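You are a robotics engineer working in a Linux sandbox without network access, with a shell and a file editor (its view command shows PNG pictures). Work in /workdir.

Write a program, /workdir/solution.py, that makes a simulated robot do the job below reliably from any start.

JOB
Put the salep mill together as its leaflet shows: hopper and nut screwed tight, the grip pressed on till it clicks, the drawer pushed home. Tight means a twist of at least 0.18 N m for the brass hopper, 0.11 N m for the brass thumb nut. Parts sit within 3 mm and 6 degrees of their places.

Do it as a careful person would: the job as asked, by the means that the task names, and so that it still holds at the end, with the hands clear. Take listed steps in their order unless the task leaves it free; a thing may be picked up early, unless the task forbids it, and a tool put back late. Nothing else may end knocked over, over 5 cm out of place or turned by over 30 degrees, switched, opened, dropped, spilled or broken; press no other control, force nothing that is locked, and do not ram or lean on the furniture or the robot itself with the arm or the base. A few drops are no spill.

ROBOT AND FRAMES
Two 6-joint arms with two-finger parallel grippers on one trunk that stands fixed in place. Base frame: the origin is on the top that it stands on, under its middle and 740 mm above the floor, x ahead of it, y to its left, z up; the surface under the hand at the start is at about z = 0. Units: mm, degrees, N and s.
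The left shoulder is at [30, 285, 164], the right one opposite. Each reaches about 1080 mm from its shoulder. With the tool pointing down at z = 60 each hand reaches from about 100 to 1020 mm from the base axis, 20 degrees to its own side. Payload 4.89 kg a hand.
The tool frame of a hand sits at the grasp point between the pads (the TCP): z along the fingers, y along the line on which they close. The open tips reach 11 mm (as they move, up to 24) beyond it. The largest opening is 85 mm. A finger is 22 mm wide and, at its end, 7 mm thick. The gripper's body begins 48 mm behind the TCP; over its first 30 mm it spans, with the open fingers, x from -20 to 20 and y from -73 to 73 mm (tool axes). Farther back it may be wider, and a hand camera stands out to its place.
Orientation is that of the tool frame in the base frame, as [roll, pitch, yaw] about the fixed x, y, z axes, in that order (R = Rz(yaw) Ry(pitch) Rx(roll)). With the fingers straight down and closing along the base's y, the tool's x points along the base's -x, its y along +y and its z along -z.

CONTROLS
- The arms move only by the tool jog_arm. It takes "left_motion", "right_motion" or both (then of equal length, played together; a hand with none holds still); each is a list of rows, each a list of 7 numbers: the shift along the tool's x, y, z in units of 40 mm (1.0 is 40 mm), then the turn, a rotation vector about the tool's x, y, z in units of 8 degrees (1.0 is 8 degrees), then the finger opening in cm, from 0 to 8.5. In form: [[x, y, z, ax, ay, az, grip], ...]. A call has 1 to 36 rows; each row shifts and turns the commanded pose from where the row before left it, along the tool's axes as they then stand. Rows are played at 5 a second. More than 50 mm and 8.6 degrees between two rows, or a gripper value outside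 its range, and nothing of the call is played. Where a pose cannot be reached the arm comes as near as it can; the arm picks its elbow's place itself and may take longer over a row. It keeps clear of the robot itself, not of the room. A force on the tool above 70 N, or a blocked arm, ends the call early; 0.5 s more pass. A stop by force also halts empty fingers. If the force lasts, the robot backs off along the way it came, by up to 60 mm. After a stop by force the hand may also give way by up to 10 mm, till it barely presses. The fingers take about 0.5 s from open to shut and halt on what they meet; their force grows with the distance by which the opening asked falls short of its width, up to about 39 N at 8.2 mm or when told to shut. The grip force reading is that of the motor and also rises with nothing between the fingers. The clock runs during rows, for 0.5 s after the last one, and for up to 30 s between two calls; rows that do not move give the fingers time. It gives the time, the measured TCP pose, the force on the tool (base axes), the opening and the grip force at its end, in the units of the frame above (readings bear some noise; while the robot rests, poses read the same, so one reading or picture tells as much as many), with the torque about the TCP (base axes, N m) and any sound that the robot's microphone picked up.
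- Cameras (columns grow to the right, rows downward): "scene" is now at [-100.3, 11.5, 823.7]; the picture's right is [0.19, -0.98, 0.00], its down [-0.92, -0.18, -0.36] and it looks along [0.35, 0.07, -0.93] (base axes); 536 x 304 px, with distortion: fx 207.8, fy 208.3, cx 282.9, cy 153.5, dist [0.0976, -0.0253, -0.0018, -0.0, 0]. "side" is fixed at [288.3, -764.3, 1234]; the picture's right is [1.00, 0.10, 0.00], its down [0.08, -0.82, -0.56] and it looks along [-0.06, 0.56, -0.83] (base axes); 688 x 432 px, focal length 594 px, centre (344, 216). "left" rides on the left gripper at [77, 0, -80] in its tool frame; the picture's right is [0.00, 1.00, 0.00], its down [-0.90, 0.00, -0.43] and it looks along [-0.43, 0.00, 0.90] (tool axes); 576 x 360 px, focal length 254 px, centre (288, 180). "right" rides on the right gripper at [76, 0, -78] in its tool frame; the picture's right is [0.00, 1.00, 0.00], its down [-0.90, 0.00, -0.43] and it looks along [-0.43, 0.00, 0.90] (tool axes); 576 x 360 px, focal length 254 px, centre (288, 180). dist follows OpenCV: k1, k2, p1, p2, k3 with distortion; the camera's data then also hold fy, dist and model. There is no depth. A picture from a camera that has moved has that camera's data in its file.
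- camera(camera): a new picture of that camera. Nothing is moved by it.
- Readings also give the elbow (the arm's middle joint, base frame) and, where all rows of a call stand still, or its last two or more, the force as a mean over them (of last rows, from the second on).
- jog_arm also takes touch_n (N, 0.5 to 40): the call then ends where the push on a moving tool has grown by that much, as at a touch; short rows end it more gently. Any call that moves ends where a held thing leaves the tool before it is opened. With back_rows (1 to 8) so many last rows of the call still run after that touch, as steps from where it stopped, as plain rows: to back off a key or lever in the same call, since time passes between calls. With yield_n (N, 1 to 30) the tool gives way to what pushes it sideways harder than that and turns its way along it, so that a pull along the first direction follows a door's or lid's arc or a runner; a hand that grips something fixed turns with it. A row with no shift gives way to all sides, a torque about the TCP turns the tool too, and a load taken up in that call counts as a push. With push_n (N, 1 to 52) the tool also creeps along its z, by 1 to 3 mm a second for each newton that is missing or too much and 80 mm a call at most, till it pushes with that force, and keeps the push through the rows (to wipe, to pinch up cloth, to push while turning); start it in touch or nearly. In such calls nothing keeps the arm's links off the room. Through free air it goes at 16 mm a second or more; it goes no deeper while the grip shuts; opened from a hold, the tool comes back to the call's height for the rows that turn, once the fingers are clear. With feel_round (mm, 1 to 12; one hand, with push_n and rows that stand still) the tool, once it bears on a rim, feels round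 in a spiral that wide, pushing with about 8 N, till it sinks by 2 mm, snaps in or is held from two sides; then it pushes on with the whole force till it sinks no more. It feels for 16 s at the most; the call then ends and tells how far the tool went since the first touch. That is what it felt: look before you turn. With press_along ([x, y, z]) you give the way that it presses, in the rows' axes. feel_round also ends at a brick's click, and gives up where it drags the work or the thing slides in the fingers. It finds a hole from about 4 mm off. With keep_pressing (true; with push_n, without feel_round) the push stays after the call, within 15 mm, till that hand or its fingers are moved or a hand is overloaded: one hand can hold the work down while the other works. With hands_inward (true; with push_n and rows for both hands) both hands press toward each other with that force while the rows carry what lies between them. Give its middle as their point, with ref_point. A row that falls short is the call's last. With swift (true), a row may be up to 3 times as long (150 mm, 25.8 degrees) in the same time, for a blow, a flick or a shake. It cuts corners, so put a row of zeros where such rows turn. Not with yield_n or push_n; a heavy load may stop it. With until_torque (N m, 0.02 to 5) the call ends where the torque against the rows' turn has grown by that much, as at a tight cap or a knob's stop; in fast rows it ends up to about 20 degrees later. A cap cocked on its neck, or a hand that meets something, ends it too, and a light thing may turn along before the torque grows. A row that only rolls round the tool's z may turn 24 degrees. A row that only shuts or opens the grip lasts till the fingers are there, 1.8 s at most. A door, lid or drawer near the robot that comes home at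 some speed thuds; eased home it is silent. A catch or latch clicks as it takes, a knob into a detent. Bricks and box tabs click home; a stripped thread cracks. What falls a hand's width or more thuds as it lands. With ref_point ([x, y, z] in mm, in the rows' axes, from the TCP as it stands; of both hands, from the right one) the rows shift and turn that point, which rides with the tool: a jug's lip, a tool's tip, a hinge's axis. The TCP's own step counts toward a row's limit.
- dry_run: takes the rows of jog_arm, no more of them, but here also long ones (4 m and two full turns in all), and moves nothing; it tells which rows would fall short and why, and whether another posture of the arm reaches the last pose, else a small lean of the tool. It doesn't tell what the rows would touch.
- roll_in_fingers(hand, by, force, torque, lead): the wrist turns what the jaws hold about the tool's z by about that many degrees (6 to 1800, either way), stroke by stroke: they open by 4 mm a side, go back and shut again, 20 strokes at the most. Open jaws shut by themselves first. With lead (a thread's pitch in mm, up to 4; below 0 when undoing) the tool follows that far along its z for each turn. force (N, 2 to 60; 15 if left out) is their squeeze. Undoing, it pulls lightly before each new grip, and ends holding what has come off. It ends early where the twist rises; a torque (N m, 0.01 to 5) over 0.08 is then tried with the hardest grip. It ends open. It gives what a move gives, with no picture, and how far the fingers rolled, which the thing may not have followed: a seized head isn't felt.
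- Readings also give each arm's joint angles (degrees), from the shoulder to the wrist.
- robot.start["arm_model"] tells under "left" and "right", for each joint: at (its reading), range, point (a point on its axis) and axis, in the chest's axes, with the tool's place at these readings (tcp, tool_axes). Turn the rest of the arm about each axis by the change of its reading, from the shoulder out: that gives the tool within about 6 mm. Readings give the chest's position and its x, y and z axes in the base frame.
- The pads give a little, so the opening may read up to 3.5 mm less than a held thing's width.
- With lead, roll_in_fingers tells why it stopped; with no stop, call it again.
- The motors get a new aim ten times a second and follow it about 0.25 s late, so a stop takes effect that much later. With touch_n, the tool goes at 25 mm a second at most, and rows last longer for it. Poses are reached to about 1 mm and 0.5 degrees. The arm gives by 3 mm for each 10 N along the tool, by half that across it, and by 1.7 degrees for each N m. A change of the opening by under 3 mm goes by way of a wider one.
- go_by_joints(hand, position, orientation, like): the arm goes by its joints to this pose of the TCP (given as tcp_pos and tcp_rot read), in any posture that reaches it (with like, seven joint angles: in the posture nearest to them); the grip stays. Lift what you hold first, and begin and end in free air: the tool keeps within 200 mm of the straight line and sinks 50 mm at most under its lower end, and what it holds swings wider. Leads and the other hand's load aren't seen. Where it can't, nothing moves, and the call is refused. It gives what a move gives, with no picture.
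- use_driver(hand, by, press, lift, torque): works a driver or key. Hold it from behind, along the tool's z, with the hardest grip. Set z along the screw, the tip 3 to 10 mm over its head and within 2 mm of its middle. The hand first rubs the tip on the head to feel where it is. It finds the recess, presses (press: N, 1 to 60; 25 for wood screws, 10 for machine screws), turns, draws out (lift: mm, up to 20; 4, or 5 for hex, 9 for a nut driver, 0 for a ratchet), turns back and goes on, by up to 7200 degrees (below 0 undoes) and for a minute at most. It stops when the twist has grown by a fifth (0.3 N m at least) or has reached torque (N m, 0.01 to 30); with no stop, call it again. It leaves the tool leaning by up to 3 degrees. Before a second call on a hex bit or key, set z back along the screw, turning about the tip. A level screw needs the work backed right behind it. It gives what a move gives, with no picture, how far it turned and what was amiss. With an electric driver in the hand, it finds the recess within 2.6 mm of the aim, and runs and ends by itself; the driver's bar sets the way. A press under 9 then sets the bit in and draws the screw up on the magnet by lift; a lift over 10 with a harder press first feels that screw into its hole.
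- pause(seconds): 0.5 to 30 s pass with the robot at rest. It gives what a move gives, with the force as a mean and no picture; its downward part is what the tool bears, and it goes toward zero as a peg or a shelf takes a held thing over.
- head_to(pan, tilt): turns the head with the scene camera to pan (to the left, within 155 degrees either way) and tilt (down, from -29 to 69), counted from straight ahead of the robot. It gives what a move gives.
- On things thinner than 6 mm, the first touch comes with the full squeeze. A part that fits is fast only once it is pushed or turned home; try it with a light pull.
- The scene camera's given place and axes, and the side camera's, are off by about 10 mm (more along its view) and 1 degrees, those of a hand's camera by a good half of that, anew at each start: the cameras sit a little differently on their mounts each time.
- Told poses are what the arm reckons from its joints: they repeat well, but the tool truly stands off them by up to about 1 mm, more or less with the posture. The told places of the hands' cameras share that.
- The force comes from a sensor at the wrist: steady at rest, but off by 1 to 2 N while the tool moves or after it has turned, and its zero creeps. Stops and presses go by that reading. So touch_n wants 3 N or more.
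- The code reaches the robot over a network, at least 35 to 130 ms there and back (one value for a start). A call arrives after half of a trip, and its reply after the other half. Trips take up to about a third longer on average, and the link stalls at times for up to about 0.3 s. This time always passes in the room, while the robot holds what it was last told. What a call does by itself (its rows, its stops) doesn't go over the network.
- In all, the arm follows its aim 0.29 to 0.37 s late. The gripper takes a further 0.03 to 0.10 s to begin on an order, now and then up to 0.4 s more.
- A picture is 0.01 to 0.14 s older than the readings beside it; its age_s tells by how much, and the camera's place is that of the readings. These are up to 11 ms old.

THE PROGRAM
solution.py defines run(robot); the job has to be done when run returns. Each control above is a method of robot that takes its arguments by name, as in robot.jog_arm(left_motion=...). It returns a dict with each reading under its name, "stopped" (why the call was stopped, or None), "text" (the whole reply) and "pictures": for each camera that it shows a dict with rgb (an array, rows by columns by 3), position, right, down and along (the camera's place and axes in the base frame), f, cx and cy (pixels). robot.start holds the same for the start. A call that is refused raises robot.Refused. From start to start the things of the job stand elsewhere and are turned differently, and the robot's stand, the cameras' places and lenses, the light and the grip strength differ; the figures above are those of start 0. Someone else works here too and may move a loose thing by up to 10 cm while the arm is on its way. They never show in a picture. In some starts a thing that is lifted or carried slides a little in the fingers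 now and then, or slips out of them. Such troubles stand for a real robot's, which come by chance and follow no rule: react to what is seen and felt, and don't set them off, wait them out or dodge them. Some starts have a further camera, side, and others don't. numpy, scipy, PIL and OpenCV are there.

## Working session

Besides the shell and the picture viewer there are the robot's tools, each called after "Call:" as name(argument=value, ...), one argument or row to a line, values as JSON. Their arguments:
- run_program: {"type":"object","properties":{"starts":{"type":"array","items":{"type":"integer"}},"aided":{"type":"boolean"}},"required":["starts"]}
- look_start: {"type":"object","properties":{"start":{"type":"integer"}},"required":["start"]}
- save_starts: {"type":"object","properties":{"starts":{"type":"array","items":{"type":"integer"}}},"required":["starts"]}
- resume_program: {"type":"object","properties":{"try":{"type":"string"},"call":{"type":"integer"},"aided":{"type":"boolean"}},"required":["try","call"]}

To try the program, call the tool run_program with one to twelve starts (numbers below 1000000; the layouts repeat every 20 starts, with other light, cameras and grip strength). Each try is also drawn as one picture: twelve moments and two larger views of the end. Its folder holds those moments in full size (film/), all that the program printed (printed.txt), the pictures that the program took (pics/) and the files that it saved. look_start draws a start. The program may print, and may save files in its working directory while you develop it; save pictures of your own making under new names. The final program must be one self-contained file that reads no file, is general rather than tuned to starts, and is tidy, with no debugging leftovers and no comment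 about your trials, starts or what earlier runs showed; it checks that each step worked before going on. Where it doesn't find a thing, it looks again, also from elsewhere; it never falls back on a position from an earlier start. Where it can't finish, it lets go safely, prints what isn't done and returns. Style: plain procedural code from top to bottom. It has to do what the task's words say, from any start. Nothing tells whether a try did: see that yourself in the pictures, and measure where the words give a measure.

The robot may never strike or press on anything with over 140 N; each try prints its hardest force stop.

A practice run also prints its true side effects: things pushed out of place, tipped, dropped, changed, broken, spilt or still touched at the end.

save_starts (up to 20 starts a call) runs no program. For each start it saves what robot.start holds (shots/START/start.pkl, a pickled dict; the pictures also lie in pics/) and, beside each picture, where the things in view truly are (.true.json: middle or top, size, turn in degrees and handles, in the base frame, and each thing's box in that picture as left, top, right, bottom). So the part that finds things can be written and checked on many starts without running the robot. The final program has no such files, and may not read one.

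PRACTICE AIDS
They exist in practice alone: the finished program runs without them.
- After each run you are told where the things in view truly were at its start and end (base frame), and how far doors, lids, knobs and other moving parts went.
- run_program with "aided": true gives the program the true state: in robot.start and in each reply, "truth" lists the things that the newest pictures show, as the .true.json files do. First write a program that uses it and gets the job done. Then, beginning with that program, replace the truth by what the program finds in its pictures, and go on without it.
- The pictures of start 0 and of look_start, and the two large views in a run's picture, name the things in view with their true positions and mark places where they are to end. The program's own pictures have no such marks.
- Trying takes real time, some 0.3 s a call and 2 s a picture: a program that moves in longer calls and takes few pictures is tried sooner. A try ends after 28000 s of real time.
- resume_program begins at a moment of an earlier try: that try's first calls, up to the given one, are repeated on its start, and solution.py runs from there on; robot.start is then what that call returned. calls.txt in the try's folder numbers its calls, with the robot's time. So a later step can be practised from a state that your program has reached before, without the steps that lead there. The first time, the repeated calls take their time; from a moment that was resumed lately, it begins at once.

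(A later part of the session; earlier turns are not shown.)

```bash
cd /workdir && cat src/c_fit.py src/d_find.py
```

```text
# ---------------------------------------------------------------- fitting outlines to the hand cameras' pictures

HANDS = ("left", "right")
NOMINAL_MOUNT = shift(77, 0, -80) @ turn(0, -25.52, 0) @ turn(0, 0, 90)
OPPONENT = np.array([[1 / 3, 1.5, 0], [1 / 3, -1.5, 1], [1 / 3, 0, -1]], np.float32)
mounts = {hand: NOMINAL_MOUNT for hand in HANDS}


def camera_pose(view):
    return view["tool"] @ mounts[view["hand"]]


def project(view, in_camera, points):
    q = apply(in_camera, points)
    return q[..., :2] / np.maximum(q[..., 2:], 1.0) * view["f"] + view["centre"]


def sample(image, uv, how=cv2.INTER_LINEAR):
    uv = uv.astype(np.float32)
    return cv2.remap(image, uv[..., 0], uv[..., 1], how, borderMode=cv2.BORDER_REPLICATE)


def in_sight(view, in_camera, points, blockers):
    """Which points lie in the picture with no arm and no blocker (thing, pose in the camera's frame) before them."""
    uv, rays, balls = project(view, in_camera, points), apply(in_camera, points), view["arms"]
    along = np.clip(unit(rays) @ balls[:, :3].T, 0, np.linalg.norm(rays, axis=1, keepdims=True))
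    missed = np.linalg.norm(along[..., None] * unit(rays)[:, None] - balls[:, :3], axis=2) > balls[:, 3]
    free = (uv > 3).all(axis=1) & (uv < 2 * view["centre"] - 3).all(axis=1) & missed.all(axis=1)
    for thing, pose in blockers:
        back = inv(pose)
        free[free] = ~hidden(thing, apply(back @ in_camera, points[free]), back[:3, 3])
    return free


def blockers_of(view, others=()):
    """The fingers, what they hold and the given (name, pose) things, as the camera sees them."""
    in_tool = [("finger", pose) for pose in pad_poses(view["opening"])] + view["held"]
    return ([(THINGS[name], inv(mounts[view["hand"]]) @ pose) for name, pose in in_tool]
            + [(THINGS[name], inv(camera_pose(view)) @ pose) for name, pose in others])


def edge_normals(view, in_camera, thing, shown):
    uv = project(view, in_camera, thing["point"][shown])
    ahead = project(view, in_camera, thing["point"][shown] + 0.01 * thing["along"][shown])
    return uv, unit((ahead - uv)[:, ::-1] * [1, -1])


def nearest_edges(view, uv, normal, reach):
    """For each point: how many pixels off along its normal the likeliest edge is, and how plain it is (0 to 1)."""
    steps = np.arange(-reach - 1, reach + 1.01, 0.5)
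    line = uv[:, None] + steps[:, None] * normal[:, None]
    across = (normal[:, ::-1] * [1, -1])[:, None]
    colours = sum(sample(view["image"], line + k * across, cv2.INTER_CUBIC) for k in (-1, 0, 1))
    slope = np.linalg.norm((colours[:, 2:] - colours[:, :-2]) / colours.mean(axis=1, keepdims=True) @ OPPONENT, axis=2)
    slope = ndimage.gaussian_filter1d(slope, 0.8, axis=1)
    before, here, after = slope[:, :-2], slope[:, 1:-1], slope[:, 2:]
    plain = ((here >= before) & (here > after)) * here ** 2 / (here ** 2 + 0.05 ** 2)
    offset = steps[2:-2] + 0.25 * (before - after) / np.minimum(before - 2 * here + after, -1e-9)
    best = np.arange(len(uv)), (plain * np.sqrt(here) * np.exp(-2 * (steps[2:-2] / reach) ** 2)).argmax(axis=1)
    return np.where(plain[best] > 0, offset[best], 0), plain[best]


def align(sights, spread, reaches):
    """Find the numbers x, expected within +-spread, that lay outlines on the pictures' edges.

    A sight is (thing, view, blockers, place); place(x) is the thing's pose in the camera's frame.
    Returns x and, for each sight, the share of its outline that met an edge and its number of points.
    """
    x, stiffness = np.zeros(len(spread)), 4 / np.square(spread)
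    shown, result = [None] * len(sights), np.zeros((len(sights), 2))
    for k, reach in enumerate(reaches):
        rows = []
        for i, (thing, view, blockers, place) in enumerate(sights):
            pose = place(x)
            if k in (0, len(reaches) // 2):
                shown[i] = outline(thing, inv(pose)[:3, 3])[0]
                shown[i] = shown[i][in_sight(view, pose, thing["point"][shown[i]], blockers)]
            if len(shown[i]) < 5:
                result[i] = 0
                continue
            uv, normal = edge_normals(view, pose, thing, shown[i])
            offset, plain = nearest_edges(view, uv, normal, reach)
            slopes = [((project(view, place(x + step), thing["point"][shown[i]]) - uv) * normal).sum(axis=1) * 1e3
                      for step in 1e-3 * np.eye(len(x))]
            rows.append(np.column_stack(slopes + [offset, plain]))
            result[i] = np.mean(plain * np.exp(-(offset / 0.9) ** 2)), len(plain)
        if not rows:
            break
        rows = np.vstack(rows)
        slopes, offset, plain = rows[:, :-2], rows[:, -2], rows[:, -1]
        step = np.zeros(len(x))
        for _ in range(5):
            weight = plain / (1 + ((offset - slopes @ step) / max(0.4, reach / 4)) ** 2)
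            step = np.linalg.solve(slopes.T @ (slopes * weight[:, None]) + np.diag(stiffness),
                                   slopes.T @ (weight * offset) - stiffness * x)
        x = x + step
    return x, result


def fit(name, pose, views, spread, reaches=(6, 4, 3, 2, 2), others=()):
    """Refine a thing's pose (spread: of its shift and turn, base axes). Returns it and how well it fits."""
    thing = THINGS[name]
    sights = [(thing, view, blockers_of(view, others),
               lambda x, back=inv(camera_pose(view)): back @ nudged(pose, x, thing["middle"])) for view in views]
    x, result = align(sights, spread, reaches)
    return nudged(pose, x, thing["middle"]), result[:, 0] @ result[:, 1] / (result[:, 1].sum() + 5)


def fit_mount(hand, box, views):
    """Refine how the camera sits on the hand, from the box seen from several sides. Returns the box and its fits."""
    old = mounts[hand]

    def mount(x):
        return old @ shift(*x[:3]) @ turn(*x[3:6])

    sights = [(THINGS["box"], view, blockers_of(view),
               lambda x, tool=view["tool"]: inv(tool @ mount(x)) @ nudged(box, x[6:])) for view in views]
    x, result = align(sights, [3, 3, 5, 0.5, 0.5, 0.5, 10, 10, 0.01, 0.01, 0.01, 5], (10, 8, 6, 4, 3, 2, 2, 2))
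    mounts[hand] = mount(x)
    return nudged(box, x[6:]), result[:, 0]


# ---------------------------------------------------------------- finding things in the pictures

DIRECTIONS = 12
SHADES = {  # ranges of brightness, warmth and redness, against the white of the table
    WALNUT: [(-2.0, -0.6), (0.12, 0.8), (0.035, 0.3)], WOOD: [(-1.4, 0.1), (0.38, 0.82), (-0.06, 0.06)],
    BRASS: [(-2.0, 1.0), (0.8, 4.0), (-1.0, -0.02)], STEEL: [(-1.4, -0.2), (-0.2, 0.42), (-0.06, 0.05)],
    IRON: [(-4.0, -0.75), (-0.3, 0.18), (-0.1, 0.06)], PALE: [(-0.8, 1.0), (-0.12, 0.16), (-0.05, 0.04)]}


def clues(view, shrink=1):
    """Two stacks of maps: how plainly an edge of each direction passes by, and how much a pixel is of each stuff."""
    if shrink not in view["clues"]:
        small = cv2.resize(view["image"], None, fx=1 / shrink, fy=1 / shrink, interpolation=cv2.INTER_AREA)
        tones = np.log(cv2.GaussianBlur(small, (0, 0), 0.9 if shrink == 1 else 0.6))
        du, dv = (cv2.Sobel(tones @ OPPONENT, -1, k, 1 - k) / 8 for k in (1, 0))
        uu, uv, vv = ((a * b).sum(axis=2) for a, b in ((du, du), (du, dv), (dv, dv)))
        power, angle = np.hypot(uu - vv, 2 * uv), np.arctan2(2 * uv, uu - vv)
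        plain = power / (power + 0.02 ** 2) * (power / (cv2.dilate(power, np.ones((3, 3))) + 1e-9))
        edges = [cv2.GaussianBlur(cv2.dilate(plain * np.exp(3.5 * (np.cos(angle - 2 * np.pi * k / DIRECTIONS) - 1)),
                                             np.ones((3, 3))), (0, 0), 1.0) for k in range(DIRECTIONS)]
        pixels = tones[::3, ::3].reshape(-1, 3)
        tones -= np.median(pixels[pixels[:, 2] >= np.percentile(pixels[:, 2], 85)], axis=0)
        tones = tones @ np.array([[0, 1, 0.64], [1, 0, -1], [0, -1, 0.36]], np.float32)
        stuffs = [np.clip(np.minimum(tones - low, high - tones) / [0.4, 0.14, 0.04] + 0.5, 0, 1).prod(axis=2)
                  for low, high in (np.transpose(SHADES[stuff]) for stuff in sorted(SHADES))]
        view["clues"][shrink] = (np.array([e - cv2.blur(e, (25, 25)) for e in edges], np.float16),
                                 np.array(stuffs, np.float16))
    return view["clues"][shrink]


def open_blocks(view):
    """Which blocks of 8 x 8 pixels the fingers and what they hold leave free."""
    if "open" not in view:
        v, u = np.mgrid[4:view["image"].shape[0]:8, 4:view["image"].shape[1]:8]
        far = 400 * np.c_[(np.c_[u.ravel(), v.ravel()] - 0.5 - view["centre"]) / view["f"], np.ones(u.size)]
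        free = in_sight(view, np.eye(4), far, blockers_of(view)).reshape(u.shape)
        view["open"] = ndimage.binary_erosion(free, border_value=1)
    return view["open"]


def read_maps(view, maps, layers, points):
    """What the maps hold where points (camera's frame) show, and whether they do."""
    rows, columns = view["image"].shape[:2]
    u, v = ((points[..., k] / np.maximum(points[..., 2], 1) * view["f"] + float(view["centre"][k] + 0.5)).astype(np.int32)
            for k in (0, 1))
    shown = (u >= 0) & (u < columns) & (v >= 0) & (v < rows)
    u, v, shrink = u * shown, v * shown, rows // maps.shape[1]
    shown &= open_blocks(view)[v >> 3, u >> 3]
    return maps[layers, v // shrink, u // shrink].astype(np.float32) * shown, shown


def thinned(items, count):
    return items[np.linspace(0, len(items) - 1, count).astype(int)]


@functools.lru_cache(maxsize=None)
def sketch(name, direction):
    """The numbers of a few edge points and skin points that show from a direction."""
    thing, eye = THINGS[name], THINGS[name]["middle"] + 350 * unit(direction)
    skin = np.random.default_rng(0).permutation(len(thing["skin"]))[:120]
    return thinned(outline(thing, eye)[0], 64), thinned(skin[~hidden(thing, thing["skin"][skin], eye)], 24)


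def best_views(views, points, others, count=4):
    """The views that show most of some points, and from nearest by."""
    worth = [in_sight(view, inv(camera_pose(view)), points, blockers_of(view, others)).mean()
             / (300 + np.linalg.norm(camera_pose(view)[:3, 3] - points[0])) for view in views]
    return [views[k] for k in np.argsort(worth)[::-1][:count] if worth[k] > 0]


def likeness(name, stances, spots, views, others):
    """How much the pictures look like the thing, for each stance (rows) shifted to each of some near spots."""
    thing, sums = THINGS[name], np.zeros((4, len(stances), len(spots)))
    middles = spots + apply(stances[0], thing["middle"])
    for view in best_views(views, thinned(spots, 20) + apply(stances[0], thinned(thing["skin"], 20)), others):
        back = inv(camera_pose(view))
        free = in_sight(view, back, middles, blockers_of(view, others)) | (thing["radius"] > 100)
        if not free.any():
            continue
        poses = back @ shift(*spots.mean(axis=0)) @ stances
        ways = np.rint(4 * unit(inv(poses)[:, :3, 3] - thing["middle"])).astype(int)
        lines, dots = map(np.array, zip(*[sketch(name, tuple(way)) for way in ways]))
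        point, along, skin = (p @ poses[:, :3, :3].transpose(0, 2, 1)
                              for p in (thing["point"][lines], thing["along"][lines], thing["skin"][dots]))
        normal = np.cross(point + poses[:, None, :3, 3], along)
        layer = np.rint(np.arctan2(normal[..., 1], normal[..., 0]) / np.pi * DIRECTIONS).astype(np.int32) % DIRECTIONS
        moved = poses[:, None, None, :3, 3] + ((spots[free] - spots.mean(axis=0)) @ back[:3, :3].T)[:, None]
        pixel = np.linalg.norm(apply(poses[0], thing["middle"])) / view["f"]
        maps = clues(view, int(np.clip(round((2.4 if thing["radius"] > 100 else 1.6) / pixel), 1, 4)))
        for k, (layers, p) in enumerate(((layer, point), (thing["stuff"][dots].astype(np.int32) - 1, skin))):
            found = read_maps(view, maps[k], layers[:, None], p[:, None].astype(np.float32) + moved.astype(np.float32))
            sums[2 * k:2 * k + 2, :, free] += np.mean(found, axis=3)
    return sums[0] / (sums[1] + 0.3) * (0.25 + sums[2] / (sums[3] + 0.1))


def likely_spots(name, height, views, others, near, pitch):
    """The spots of the table round which the pictures show the thing's main colour at a height."""
    thing, spots = THINGS[name], np.moveaxis(np.mgrid[-40:720:pitch, -520:620:pitch, 0:1][..., 0], 0, -1).astype(float)
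    stuff = int(np.bincount(thing["stuff"][thing["skin"][:, 2] > 0.6 * thing["middle"][2]]).argmax())
    wanted = np.ones(spots.shape[:2], bool) if near is None else np.linalg.norm(spots[..., :2] - near[0][:2], axis=-1) < near[1]
    points, likely = spots[wanted] + height * UP, np.zeros(wanted.shape)
    share, shown = np.swapaxes([read_maps(view, clues(view)[1], stuff - 1, apply(inv(camera_pose(view)), points))
                                for view in views], 0, 1)
    tinted = share.max(axis=0) > 0.4
    for k, view in enumerate(views):
        shown[k, tinted] *= in_sight(view, inv(camera_pose(view)), points[tinted], blockers_of(view, others))
    likely[wanted] = ((share - 0.42) * shown).sum(axis=0)
    return spots[wanted & (ndimage.maximum_filter(likely, 1 + 2 * int(np.ceil(0.22 * min(thing["radius"], 110) / pitch))) > 0.05)]


def guesses(name, stances, views, others, near=None, count=5):
    """The likeliest poses of a thing, by a sweep of its stances over the table (or near a point)."""
    large = THINGS[name]["radius"] > 100
    stances = np.array(stances)
    spots = likely_spots(name, apply(stances[0], THINGS[name]["middle"])[2] + 4, views, others, near, 6 if large else 4)
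    spots = spots if large else np.vstack([spots, spots + 10 * UP])
    tiles = (spots[:, :2] // 90) @ [1, 100]
    found = []
    for tile in np.unique(tiles):
        here = spots[tiles == tile]
        scores = likeness(name, stances, here, views, others)
        for _ in range(3):
            stance, spot = np.unravel_index(scores.argmax(), scores.shape)
            found.append((scores[stance, spot], shift(*here[spot]) @ stances[stance]))
            alike = np.abs(stances[:, :3, :3] - stances[stance, :3, :3]).max(axis=(1, 2)) < 0.6
            scores[np.ix_(alike, np.linalg.norm(here - here[spot], axis=1) < 18)] = -1
    found = sorted((guess for guess in found if not overlaps(name, guess[1], others)), key=lambda guess: -guess[0])
    return [pose for score, pose in found[:count] if score > 0.7 * found[0][0] > 0]


def stances_of(name, lean):
    """The thing resting on the table with its middle over the origin, in a given lean and each likely heading."""
    thing, leaning = THINGS[name], turn(*lean)
    if name == "box":
        yaws = heading(world.get(name, np.eye(4))[:, 0]) + np.arange(-42, 48, 6)
    elif name not in PARTS:
        yaws = range(-30, 31, 3)
    else:
        yaws = [0] if name in ROUND and abs(leaning[2, 2]) > 0.99 else range(0, 360, 10)
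    stance = shift(*-apply(leaning, thing["middle"])[:2], -apply(leaning, thing["point"])[:, 2].min()) @ leaning
    return [turn(z=yaw) @ stance for yaw in yaws]


def colour_match(name, pose, views, others):
    """How well the thing's visible skin has its colours in the pictures, each of its stuffs counting alike."""
    thing, stuffs = THINGS[name], np.unique(THINGS[name]["stuff"])
    rng, sums = np.random.default_rng(0), np.zeros((len(stuffs), 2))
    for view, (k, stuff) in itertools.product(views, enumerate(stuffs)):
        in_camera = inv(camera_pose(view)) @ pose
        dots = rng.permutation(thing["skin"][thing["stuff"] == stuff])[:100]
        dots = dots[in_sight(view, in_camera, dots, blockers_of(view, others) + [(thing, in_camera)])]
        sums[k] += np.sum(read_maps(view, clues(view)[1], int(stuff) - 1, apply(in_camera, dots)), axis=1)
    weights = np.minimum(sums[:, 1], 10)
    return weights @ (sums[:, 0] / (sums[:, 1] + 1)) / (weights.sum() + 0.1)


# ---------------------------------------------------------------- where things are

world = {}      # name -> where each loose thing was last seen
lost = {}       # name -> the point round which to look for a thing that is not where it was
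mill = {}       # name -> pose in the box's frame of each part that is fitted; these then belong to the box's shape
BOARDS = ("left board", "right board")
UPRIGHT, OVERTURNED = [(0, 0, 0)], [(0, 90, 0), (180, 0, 0)]
FALLEN = dict(drawer=OVERTURNED + [(-90, 0, 0)], spindle=[(0, 96.5, 0)], ring=[(90, 0, 0), (180, 0, 0)],
              hopper=OVERTURNED, cover=[(180, 0, 0), (0, 148, 0)], crank=[(100, 0, 0), (-100, 0, 0)],
              nut=[(0, 90, 0), (0, 141, 0)], grip=[(0, 90, 0)])
FIXED, FLAT, LEANING = [0.01] * 6, [4, 4, 0.05, 0.05, 0.05, 8], [4, 4, 4, 8, 8, 8]
STILL, FOUND, SURE = 0.27, 0.38, 0.5    # the least match for a thing where it is expected, elsewhere, and beyond doubt


def around(*but):
    return [(name, pose) for name, pose in world.items() if name not in but]


def ground(points):
    """The height of the table or of a board under each point."""
    on_board = [(np.abs(apply(inv(world[name]), points)[..., :2]) < [135, 100]).all(axis=-1) for name in BOARDS if name in world]
    return 10.0 * np.any(on_board + [np.zeros(np.shape(points)[:-1], bool)], axis=0)


def resting(name, pose):
    """The pose set down on the table or a board, and level if it is nearly so."""
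    middle = THINGS[name]["middle"]
    if tilt(pose) < 30:
        pose = shift(*apply(pose, middle)) @ turn(z=heading(pose[:, 0])) @ shift(*-middle)
    floor = ground(apply(pose, middle)) if name in PARTS else 0.0
    return shift(z=floor - apply(pose, THINGS[name]["point"])[:, 2].min()) @ pose


def tipped(name, pose):
    """The pose leant over till its middle is as low as the ground under it allows."""
    middle = THINGS[name]["middle"]
    points = apply(pose, THINGS[name]["point"])
    x, y, _ = np.radians(points - apply(pose, middle)).T
    lift, roll, pitch = linprog([1, 0, 0], -np.c_[np.ones(len(x)), y, -x], points[:, 2] - ground(points),
                                bounds=[(None, None), (-20, 20), (-20, 20)]).x
    return nudged(pose, np.array([0, 0, lift, roll, pitch, 0]), middle)


def overlaps(name, pose, others):
    """Whether the thing would stand within one of the others."""
    points = apply(pose, thinned(THINGS[name]["skin"], 80))
    for other, place in others:
        if other in PARTS + ("box",):
            local = apply(inv(place), points) - THINGS[other]["middle"]
            half = np.ptp(THINGS[other]["skin"], axis=0) / 2
            within = (np.abs(local) < half).all(axis=1) & ((other not in ROUND) | (np.hypot(*local.T[:2]) < half[1]))
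            if within.mean() > 0.15:
                return True
    return "leaflet" in dict(others) and (np.abs(apply(inv(world["leaflet"]), points)[:, :2]) < [90, 205]).all(axis=1).any()


def match(name, pose, views, others):
    """How well a pose agrees with the pictures' edges and colours, from 0 to 1."""
    return fit(name, pose, views, FIXED, (2,), others)[1] * (0.5 + 0.5 * min(1.0, colour_match(name, pose, views, others) / 0.6))


def best_turn(name, pose, views, others, angles):
    """The thing turned about its own z axis to whichever of the angles matches best."""
    return max((pose @ turn(z=angle) for angle in angles), key=lambda turned: match(name, turned, views, others))


def by_lugs(pose, views, others):
    """The ring turned to where the pictures show the two sides and the end of its lugs."""
    dots, votes = np.array([np.c_[arc(r, 0, 358, 180), np.full(180, 9.6)] for r in (21, 22, 23, 25.5)]), np.zeros(180)
    for view in views:
        in_camera = inv(camera_pose(view)) @ pose
        shown = ndimage.minimum_filter1d(in_sight(view, in_camera, dots[0], blockers_of(view, others + [("ring", pose)])), 3, mode="wrap")
        tones = np.log(np.maximum(sample(view["image"], project(view, in_camera, dots), cv2.INTER_CUBIC), 12)) @ OPPONENT
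        side = shown * np.linalg.norm((np.roll(tones, 1, axis=1) - np.roll(tones, -1, axis=1))[:3].mean(axis=0), axis=1)
        end = ndimage.uniform_filter1d(np.linalg.norm(tones[2] - tones[3], axis=1), 9, mode="wrap")
        votes += np.cbrt(np.roll(side, 6) * np.roll(side, -6) * end)
    votes = ndimage.gaussian_filter1d(votes[:90] + votes[90:], 1, mode="wrap")
    return pose @ turn(z=2 * np.argmax(votes * (1 + 0.3 * (np.abs(wrap(np.arange(90), 90)) < 4))))


def refine(name, guess, views):
    """Fit a guess as resting flat and, across a board's edge, also as leaning. Returns the pose and its match."""
    thing, others = THINGS[name], around(name)
    views = best_views(views, apply(guess, thinned(thing["skin"], 30)), others)
    if not views:
        return guess, 0.0
    distance = min(np.linalg.norm(camera_pose(view)[:3, 3] - apply(guess, thing["middle"])) for view in views)
    reaches = (8, 6, 4, 3, 2, 2) if distance < 260 or thing["radius"] > 100 else (5, 4, 3, 2, 2)
    points = apply(guess, thing["point"])
    pose, score = fit(name, resting(name, guess), views, FLAT, reaches, others)
    if name in PARTS and (np.ptp(ground(1.25 * points - 0.25 * points.mean(axis=0))) > 0 or tilt(guess) > 1):
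        leanings = [fit(name, fit(name, start, views, LEANING, reaches, others)[0], views, LEANING, reaches[1:], others)
                    for start in (guess, tipped(name, guess), tipped(name, pose))]
        leaning, better = max(leanings, key=lambda found: found[1])
        if better > score + 0.03:
            pose = leaning
    if name in ("ring", "drawer"):
        turned = by_lugs(pose, views, others) if name == "ring" else best_turn(name, pose, views, others, (0, 180))
        pose = fit(name, turned, views, FLAT, (3, 2, 2), others)[0]
    return pose, match(name, pose, views, others)


def locate(name, views, near=None, leans=UPRIGHT):
    """Search the pictures for a thing, all over or near a (point, radius). Returns its likeliest pose and match."""
    found = [refine(name, guess, views) for lean in leans
             for guess in guesses(name, stances_of(name, lean), views, around(name), near)]
    return max(found, key=lambda result: result[1], default=(None, 0.0))
```

```bash
cd /workdir && cat src/e_arm.py src/f_move.py src/g_look.py
```

```text
# ---------------------------------------------------------------- the arms and the room that they need

DOWN = np.diag([-1.0, 1.0, -1.0, 1.0])
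SIDE, OTHER = dict(left=1, right=-1), dict(left="right", right="left")
UPPER_ARM, FOREARM, WRIST_OFFSET, WRIST, TOOL = 425.0, 392.0, 134.0, 100.0, 242.0
TALLEST_PART = 116.0
SLACK = 10.0                            # how much wider than a thing the fingers open
MARGIN = np.array([0, 0, 0, 14.0])      # how much farther the robot keeps from itself
CAMERA_POST = np.array([(0, 0, z, 47 if z < 70 else 28) for z in range(0, 600, 22)] + [(42, 0, 72, 27)], float)


def shoulder(hand, swing=0.0):
    return shift(60, 420 * SIDE[hand], 164) @ turn(z=swing)


def pose_at(hand, posture):
    """The tool's pose in a posture: the arm's swing, the wrist's place in the arm's plane and its three angles."""
    swing, out, up, pitch, roll, spin = posture
    return (shoulder(hand, swing) @ shift(out, -SIDE[hand] * WRIST_OFFSET, up) @ turn(y=pitch) @ shift(WRIST)
            @ turn(x=roll) @ turn(z=spin) @ shift(z=-TOOL) @ DOWN)


def posture_at(hand, pose):
    wrist = apply(inv(shoulder(hand)) @ pose, (0, 0, -TOOL))
    swing = heading(wrist) + SIDE[hand] * np.degrees(np.arcsin(min(1.0, WRIST_OFFSET / np.hypot(*wrist[:2]))))
    axes = turn(z=-swing) @ pose @ DOWN
    pitch, roll, spin = heading(axes[[2, 0], 2]), -np.degrees(np.arcsin(axes[1, 2])), heading(axes[1, [1, 0]])
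    out, _, up = apply(turn(z=-swing), wrist) - apply(turn(y=pitch), (WRIST, 0, 0))
    return np.array([swing, out, up, pitch, roll, spin])


def parking(hand):
    return pose_at(hand, (5 * SIDE[hand], 260, 440, 0, 35 * SIDE[hand], 0))


def arm_links(hand, pose):
    """The arm from its foot to its flange, each link as a row of balls (x, y, z, radius)."""
    swing, out, up, pitch = posture_at(hand, pose)[:4]
    span = np.hypot(out, up)
    rise = np.arctan2(up, out) + np.arccos(np.clip((UPPER_ARM ** 2 + span ** 2 - FOREARM ** 2) / (2 * UPPER_ARM * span), -1, 1))
    elbow, wrist = UPPER_ARM * np.array([np.cos(rise), 0, np.sin(rise)]), np.array([out, 0, up])
    inward = np.array([0, -SIDE[hand], 0])
    back, flange = apply(inv(shoulder(hand, swing)) @ pose, [(0, 0, -TOOL - 15), (0, 0, -150)])
    links = [(-150 * UP, 0 * UP, 70), (0 * UP, 160 * inward, 62), (138 * inward, elbow + 138 * inward, 55),
             (elbow + 150 * inward, elbow, 60), (elbow, wrist, 46), (wrist - 15 * inward, wrist + WRIST_OFFSET * inward, 46),
             (wrist + WRIST_OFFSET * inward, back, 46), (back, flange, 43)]
    return [np.c_[apply(shoulder(hand, swing), np.linspace(a, b, count)), np.full(count, radius)]
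            for a, b, radius in links for count in [2 + int(np.linalg.norm(b - a) / 35)]]


def hand_boxes(opening, closing=0.0):
    """Half of the hand as boxes (low and high corner): finger tip, finger, knuckle, palm, body, camera and plug."""
    half, inner, tip, end = opening / 2, (opening - closing) / 2, tip_reach(opening), tip_reach(max(opening - closing, 0))
    return np.array([[(-11, inner, tip - 8), (11, half + 7.5, end)], [(-11, inner, tip - 44), (11, half + 13.5, tip - 7)],
                     [(-20, inner, tip - 60), (20, half + 32, tip - 43)], [(-20, -20, -103), (20, 64 + 0.13 * opening, -48)],
                     [(-38, -20, -150), (38, 38, -95)], [(36, -15, -125), (100, 15, -80)], [(-56, -17, -120), (-31, 17, -82)]])


def hand_corners(opening):
    boxes, ends = hand_boxes(opening), np.array(list(itertools.product((0, 1), repeat=3)))
    corners = boxes[:, ends, range(3)].reshape(-1, 3)
    return np.vstack([corners, corners * [1, -1, 1]])


def box_gaps(boxes, points):
    """How far each point is from the nearest of some boxes or of their mirror images in y."""
    points = np.c_[points[:, 0], np.abs(points[:, 1]), points[:, 2]][:, None]
    beyond = np.maximum(np.maximum(boxes[:, 0] - points, points - boxes[:, 1]), 0)
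    return np.sqrt(np.square(beyond).sum(axis=2).min(axis=1))


def ball_gap(these, those):
    return (cdist(these[:, :3], those[:, :3]) - these[:, 3:] - those[:, 3]).min()


def cloud(things):
    """Points all over some (name, pose) things, without the boards' faces."""
    points = [apply(pose, THINGS[name]["skin"][THINGS[name]["skin"][:, 2] > (12 if name in BOARDS else -1)]) for name, pose in things]
    return np.vstack(points + [[(0, 0, 0)]])


def surroundings(hand, *groups, other_pose=None):
    """What a hand must keep clear of: things, those that it shuts on, and as balls the post, the wall and the other arm."""
    other_pose = parking(OTHER[hand]) if other_pose is None else other_pose
    corners = apply(other_pose, hand_corners(30))
    wall = world["leaflet"][0, 3] + 95 if "leaflet" in world else 630
    balls = [CAMERA_POST, [(wall + 1e5, 0, 0, 1e5)], np.c_[corners, np.full(len(corners), 12)]]
    return [cKDTree(cloud(group)) for group in groups], np.vstack(balls + [link + MARGIN for link in arm_links(OTHER[hand], other_pose)])


def strain(hand, pose, opening, room):
    """How awkward and cramped a pose is; infinite where it is out of reach or the arm would touch something."""
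    _, out, up, pitch, roll, spin = posture_at(hand, pose)
    corners = apply(pose, hand_corners(opening))
    if (out < 20 or not 140 < np.hypot(out, up) < 790 or max(abs(pitch), abs(roll)) > 64 or abs(spin) > 168
            or (corners[:, 2] - ground(corners)).min() < 1.4):
        return np.inf
    (trees, balls), links, boxes, back = room, arm_links(hand, pose), hand_boxes(opening), inv(pose)
    arm, body = np.vstack(links[1:]), np.vstack([balls, np.vstack(links[:5]) + MARGIN])
    gaps = [ball_gap(arm, balls) / 3 - 3, ball_gap(np.vstack(links[5:]), np.vstack(links[:3])) / 3 - 3,
            (box_gaps(boxes, apply(back, body[:, :3])) - body[:, 3]).min() / 3 - 2]
    for tree, fingers in zip(trees, (hand_boxes(opening, SLACK), boxes)):
        points = apply(back, tree.data)
        points = points[(np.abs(points - (20, 0, -60)) < 105).all(axis=1)]
        reach = tree.query(arm[:, :3], distance_upper_bound=100)[0] - arm[:, 3]
        gaps.append(min(box_gaps(fingers, points).min(initial=25), reach.min() - 2))
    if min(gaps) < 0.6:
        return np.inf
    return np.sum(4 / np.minimum(gaps, 25)) + (pitch / 50) ** 2 + (roll / 50) ** 2 + (spin / 170) ** 2 + (out / 650) ** 4


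def raised(pose, opening, load=()):
    """The pose, lifted till the hand and its (name, pose) load pass over all that may stand on the table."""
    points = apply(pose, np.vstack([hand_corners(opening), thinned(cloud(load), 400)]))
    tops = [apply(place, THINGS[name]["point"])[:, 2].max() for name, place in around("leaflet")]
    skyline = np.full(len(points), max(tops + [TALLEST_PART]))
    if "leaflet" in world:
        x, y, _ = apply(inv(world["leaflet"]), points).T
        skyline = np.maximum(skyline, np.clip(1.73 * (x + 103), 0, 270) * (np.abs(y) < 240))
    return shift(z=max(0.0, (skyline + 15 - points[:, 2]).max())) @ pose


# ---------------------------------------------------------------- moving the hands

link = {}       # the robot, its latest readings and what it has heard
aims = {}       # hand -> the pose that it was last told to take
jaws = {}       # hand -> the opening that it was last told to take
held = {}       # hand -> (name, pose in the tool's frame, width) of what it holds
balked = []     # (hand, pose) of the places that did not serve; others are preferred to them


class Setback(Exception):
    """A step went otherwise than planned."""


def call(control, **arguments):
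    """Use a control of the robot; returns why it stopped early, or None."""
    link["readings"] = getattr(link["robot"], control)(**arguments)
    link["heard"] += [line for line in link["readings"]["text"].splitlines() if line.startswith("heard")]
    return link["readings"]["stopped"]


def tool_pose(hand):
    pose = shift(*link["readings"][hand + "_tcp_pos"])
    pose[:3, :3] = Rotation.from_euler("xyz", link["readings"][hand + "_tcp_rot"], degrees=True).as_matrix()
    return pose


def opening_of(hand):
    return link["readings"][hand + "_opening"]


def twist_on(hand):
    return link["readings"][hand + "_wrist_torque"][2]


def load_of(hand):
    return [held[hand][:2]] if hand in held else []


def apart(one, other):
    """The distance and the angle between two poses."""
    return np.linalg.norm(one[:3, 3] - other[:3, 3]), np.linalg.norm(rotvec(inv(one) @ other))


def rows_between(start, goal, opening, pace):
    """Rows of jog_arm for a straight move, at most pace mm each."""
    way, twist = goal[:3, 3] - start[:3, 3], rotvec(inv(start) @ goal)
    count = max(1, int(np.ceil(max(np.linalg.norm(way) / pace, np.linalg.norm(twist) / 8.4))))
    return [[*((start @ turn(*twist * k / count))[:3, :3].T @ way / count / 40).tolist(),
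             *(twist / count / 8).tolist(), float(opening) / 10] for k in range(count)]


def still_rows(hand, count):
    return [[0, 0, 0, 0, 0, 0, float(jaws[hand]) / 10]] * count


def move(hand, *goals, pace=12.0, rest=1, **options):
    """Go straight through the given poses, minding the load; returns why the hand stopped short, or None."""
    way, stopped = (aims[hand],) + goals, None
    rows = [row for start, goal in zip(way, goals) for row in rows_between(start, goal, jaws[hand], pace)] + still_rows(hand, rest)
    while rows and not stopped:
        stopped, rows = call("jog_arm", **{hand + "_motion": rows[:36]}, **options), rows[36:]
    off, (distance, angle) = inv(way[-1]) @ tool_pose(hand), apart(way[-1], tool_pose(hand))
    if stopped or distance > 2.5 or angle > 1.5:
        aims[hand] = tool_pose(hand)
    else:
        aims[hand] = way[-1] @ shift(*0.4 * off[:3, 3]) @ turn(*0.4 * rotvec(off))
    if hand in held and opening_of(hand) < 0.5 * held[hand][2] - 3:
        name, in_hand, _ = held.pop(hand)
        lost[name] = apply(tool_pose(hand) @ in_hand, (0, 0, 0)) * (1, 1, 0)
        raise Setback(f"the {name} slipped out of the fingers")
    return stopped


def reach(hand, *goals, **options):
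    """Move, and make sure that the hand has arrived."""
    stopped = move(hand, *goals, **options)
    if not stopped and max(apart(tool_pose(hand), goals[-1])) > 2.5:
        stopped = move(hand, goals[-1], **options)
    if max(apart(tool_pose(hand), goals[-1])) > 3:
        balked.append((hand, goals[-1]))
        raise Setback(f"the {hand} hand did not get to its place ({stopped or 'out of reach'})")


def settle(hand, goal, point=(0, 0, 0)):
    """Bring a point of the tool (its own frame) sideways to where it is at the goal, through the joints' play."""
    for within in (0.25, 0.3, 0.35, 0.45):
        miss = apply(tool_pose(hand), point) - apply(goal, point)
        if np.linalg.norm(miss[:2]) < within:
            return
        aims[hand] = shift(*0.3 * np.clip(miss, -1, 1)) @ aims[hand]
        move(hand, goal)


def set_jaws(hand, opening):
    jaws[hand] = min(opening, 85)
    move(hand, rest=3)


def rise(hand):
    """Go straight up till nothing on the table is in the way."""
    above = raised(aims[hand], opening_of(hand), load_of(hand))
    if above[2, 3] > aims[hand][2, 3] + 3:
        move(hand, above, pace=20, rest=0)


def travel(hand, goal, opening=None, alone=True):
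    """Go over everything to above a pose, by the arm's own swing and reach; the other hand makes way first."""
    if alone:
        park(OTHER[hand])
    rise(hand)
    if opening is not None and hand not in held:
        jaws[hand] = min(opening, 85)
    width = min(opening_of(hand), jaws[hand] or 85)
    start, end = posture_at(hand, aims[hand]), posture_at(hand, raised(goal, width, load_of(hand)))
    coarse = [pose_at(hand, posture) for posture in np.linspace(start, end, 9)]
    count = 1 + int(8 * np.max([np.divide(apart(*pair), (36, 8)) for pair in zip(coarse, coarse[1:])]))
    way = [raised(pose_at(hand, posture), width, load_of(hand)) for posture in np.linspace(start, end, count + 1)[1:]]
    reach(hand, *way, pace=40)


def park(hand):
    if max(apart(aims[hand], parking(hand))) > 10:
        travel(hand, parking(hand), alone=False)


# ---------------------------------------------------------------- looking

SURVEYS = ([(430, 330, -70), (280, 260, -30), (280, 160, 30), (280, 260, 120)],     # x, y and yaw of the left hand
           [(360, 330, 60), (440, 220, 100), (280, 160, 90), (280, 160, -120)])
LENS = dict(f=253.5, centre=np.array([287.5, 179.5]))


def view_from(hand, tool, opening):
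    """What is known of a hand camera's picture before it is taken."""
    view = dict(LENS, hand=hand, tool=tool, opening=opening, held=load_of(hand), clues={})
    balls = np.vstack(arm_links(hand, tool)[:3] + arm_links(OTHER[hand], aims[OTHER[hand]])[:3] + [CAMERA_POST[:4]])
    balls = balls[balls[:, 2] < 260]
    return dict(view, arms=np.c_[apply(inv(camera_pose(view)), balls[:, :3]), balls[:, 3]])


def look(hand):
    picture = link["robot"].camera(camera=hand)["pictures"][hand]
    return dict(view_from(hand, tool_pose(hand), opening_of(hand)), image=picture["rgb"].astype(np.float32) + 12,
                f=picture["f"], centre=np.array([picture["cx"], picture["cy"]]) - 0.5)


def staleness(hand, pose, tried):
    """How near a pose is to (hand, pose) places that have been tried."""
    return sum(4 * np.exp(-np.sum(np.divide(apart(pose, place), (60, 40)))) for who, place in tried if who == hand)


def look_at(point, distance, earlier=(), but=()):
    """Take a picture of a point from where nothing hides it, and from elsewhere than the earlier views."""
    points = point + np.vstack([np.c_[arc(18, count=6, last=300), np.zeros(6)], np.zeros(3)])
    tried, choices = balked + [(view["hand"], view["tool"]) for view in earlier], []
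    for hand in HANDS:
        room = surroundings(hand, around())
        for yaw, pitch in itertools.product(range(0, 360, 30), (0, -25)):
            pose = shift(*point) @ turn(z=yaw) @ turn(y=pitch) @ DOWN @ shift(0.26 * distance - 77, 0, 80 - distance)
            view = view_from(hand, raised(pose, 60, load_of(hand)), 60)
            shown = in_sight(view, inv(camera_pose(view)), points, blockers_of(view, around(*but))).mean()
            choices.append((strain(hand, view["tool"], 60, room) + staleness(hand, view["tool"], tried)
                            + 2 * (hand in held) - 8 * shown, hand, pose))
    cost, hand, pose = min(choices, key=lambda choice: choice[0])
    if cost == np.inf:
        return []
    travel(hand, pose, 60)
    return [look(hand)]


def survey(stations):
    views = []
    for hand, (x, y, yaw) in itertools.product(HANDS[::-1], stations):
        travel(hand, shift(x, y * SIDE[hand], 300) @ turn(z=yaw * SIDE[hand]) @ DOWN, 60)
        views.append(look(hand))
    return views


def spot(name, views, near=None):
    """The likeliest pose of a thing and its match; it is taken to have fallen over only if that is plainly likelier."""
    upright = locate(name, views, near)
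    fallen = locate(name, views, near, FALLEN.get(name, []) if upright[1] < SURE else [])
    return fallen if fallen[1] > upright[1] + 0.06 else upright


def make_sure(name, views, near=None):
    """Find a thing in the views, looking more closely (which adds to the views) while that is in doubt."""
    for _ in range(3):
        pose, score = spot(name, views, near)
        if score < 0.5 * FOUND:
            break
        if score < SURE:
            middle = apply(pose, THINGS[name]["middle"])
            closer = look_at(middle, 200, views[-2:], [name])
            views += closer
            pose, score = spot(name, closer, (middle, 40)) if closer else (pose, 0.0)
        if score > FOUND:
            world[name] = pose
            lost.pop(name, None)
            break
    return name not in lost


def search(name):
    """If a thing is lost, look for it, first round where it was and then all over the table."""
    if name not in lost:
        return
    point, views = lost[name], []
    for _ in range(2):
        views += look_at(point, 300, views, [name])
        if views and make_sure(name, views, (point, 170)):
            return
    for stations in SURVEYS[::-1]:
        views += survey(stations)
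        if make_sure(name, views):
            return
    raise Setback(f"the {name} is nowhere to be seen")


def shown_share(name, view):
    in_camera = inv(camera_pose(view)) @ world[name]
    return in_sight(view, in_camera, thinned(THINGS[name]["skin"], 60), blockers_of(view, around(name))).mean()


def follow(name, view, needed=True):
    """Bring a thing's pose up to date from a picture, if that shows enough of it; returns how far it has moved."""
    before, middle, shown = world[name], THINGS[name]["middle"], shown_share(name, view) > 0.25
    pose, score = refine(name, before, [view])
    if score < SURE:
        moved, better = locate(name, [view], (apply(before, middle), 130))
        if better > max(score + 0.08, FOUND):
            pose, score, shown = moved, better, True
    if shown and score > STILL:
        spin = heading((inv(pose) @ before)[:, 0])
        world[name] = pose @ turn(z=spin if name in ROUND else spin - wrap(spin, 180 if name == "ring" else 360))
    elif shown and needed:
        lost[name] = apply(before, middle)
        balked.append((view["hand"], view["tool"]))
        raise Setback(f"the {name} is not where it was")
    return max(apart(before, world[name]))


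def review(view, name):
    """Follow a thing and its neighbours in a picture; returns how far the farthest has moved."""
    moves = [follow(name, view)]
    for other, pose in around(name, "leaflet", *BOARDS):
        if apart(pose, world[name])[0] < 220 and shown_share(other, view) > 0.6 and match(other, pose, [view], around(other)) < FOUND:
            moves.append(follow(other, view, needed=False))
    return max(moves)


def rough_box(views, near=None):
    """The likeliest pose of the box in single pictures from a camera whose place is not yet well known."""
    found = [(pose, score * colour_match("box", pose, [view], [])) for view in views
             for guess in guesses("box", stances_of("box", (0, 0, 0)), [view], [], near, 3)
             for pose, score in [fit("box", guess, [view], [10, 10, 15, 0.5, 0.5, 5], (10, 7, 5, 3, 2, 2))]]
    if not found:
        raise Setback("the box is not to be seen")
    return max(found, key=lambda result: result[1])[0]


def calibrate(hand, views):
    """Learn how the camera sits on the hand by looking at the box from three sides. Returns those views."""
    point, close = world["box"][:3, 3] * (1, 1, 0), []
    for yaw, height, aside in ((70, 155, -60), (0, 200, 0), (-70, 155, 60)):
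        travel(hand, shift(*point + height * UP) @ turn(z=yaw * SIDE[hand]) @ DOWN @ shift(-20, aside * SIDE[hand]), 30)
        close.append(look(hand))
    poses = [rough_box([view], (point, 50)) for view in close]
    terms = np.vstack([np.c_[np.eye(3)[:, :2], -view["tool"][:3, :3]] for view in close])
    x = np.linalg.lstsq(terms, np.hstack([pose[:3, 3] for pose in poses]), rcond=None)[0]
    mounts[hand] = shift(*x[2:]) @ mounts[hand]
    world["box"], scores = fit_mount(hand, shift(*x[:2]) @ turn(z=heading(poses[1][:, 0])),
                                     close + [view for view in views if view["hand"] == hand])
    if scores[:3].min() < FOUND:
        raise Setback(f"the {hand} camera's pictures of the box don't agree")
    return close


def face_front(views):
    """Turn the box's frame so that -y is the side with the drawer's opening, where its pale floor shows."""
    floor = np.mgrid[-24:25:8, -47:-34:4, 23:24].reshape(3, -1).T.astype(float)

    def walled(pose):
        sums = np.array([2.0, 5.0])
        for view in views:
            in_camera = inv(camera_pose(view)) @ pose
            dots = floor[in_sight(view, in_camera, floor, blockers_of(view, around("box") + [("box", pose)]))]
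            sums += np.sum(read_maps(view, clues(view)[1], WALNUT - 1, apply(in_camera, dots)), axis=1)
        return sums[0] / sums[1]

    for _ in range(4):
        world["box"] = min((world["box"] @ turn(z=angle) for angle in range(0, 360, 90)), key=walled)
        if walled(world["box"]) < 0.2:
            return
        views = views + look_at(apply(world["box"], (0, -58, 23)), 220, views[-2:])


def take_stock():
    """Find everything on the table, and how the cameras sit on the hands."""
    world.clear()
    mounts.update(left=NOMINAL_MOUNT, right=NOMINAL_MOUNT)
    views = survey(SURVEYS[len(lost) > 0])
    lost.update({name: np.array([300.0, 0, 0]) for name in PARTS})
    world["box"] = rough_box(views)
    for hand in HANDS:
        views += calibrate(hand, views)
    for name, near in (("leaflet", ((600, 0), 200)), ("left board", ((330, 280), 250)), ("right board", ((330, -260), 250))):
        world[name], score = locate(name, views, near)
        if score < 0.5 * FOUND:
            raise Setback(f"the {name} is not to be seen")
    for name in ("hopper", "cover", "drawer", "crank", "grip", "nut", "spindle", "ring"):
        make_sure(name, views)
    face_front(views)
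```

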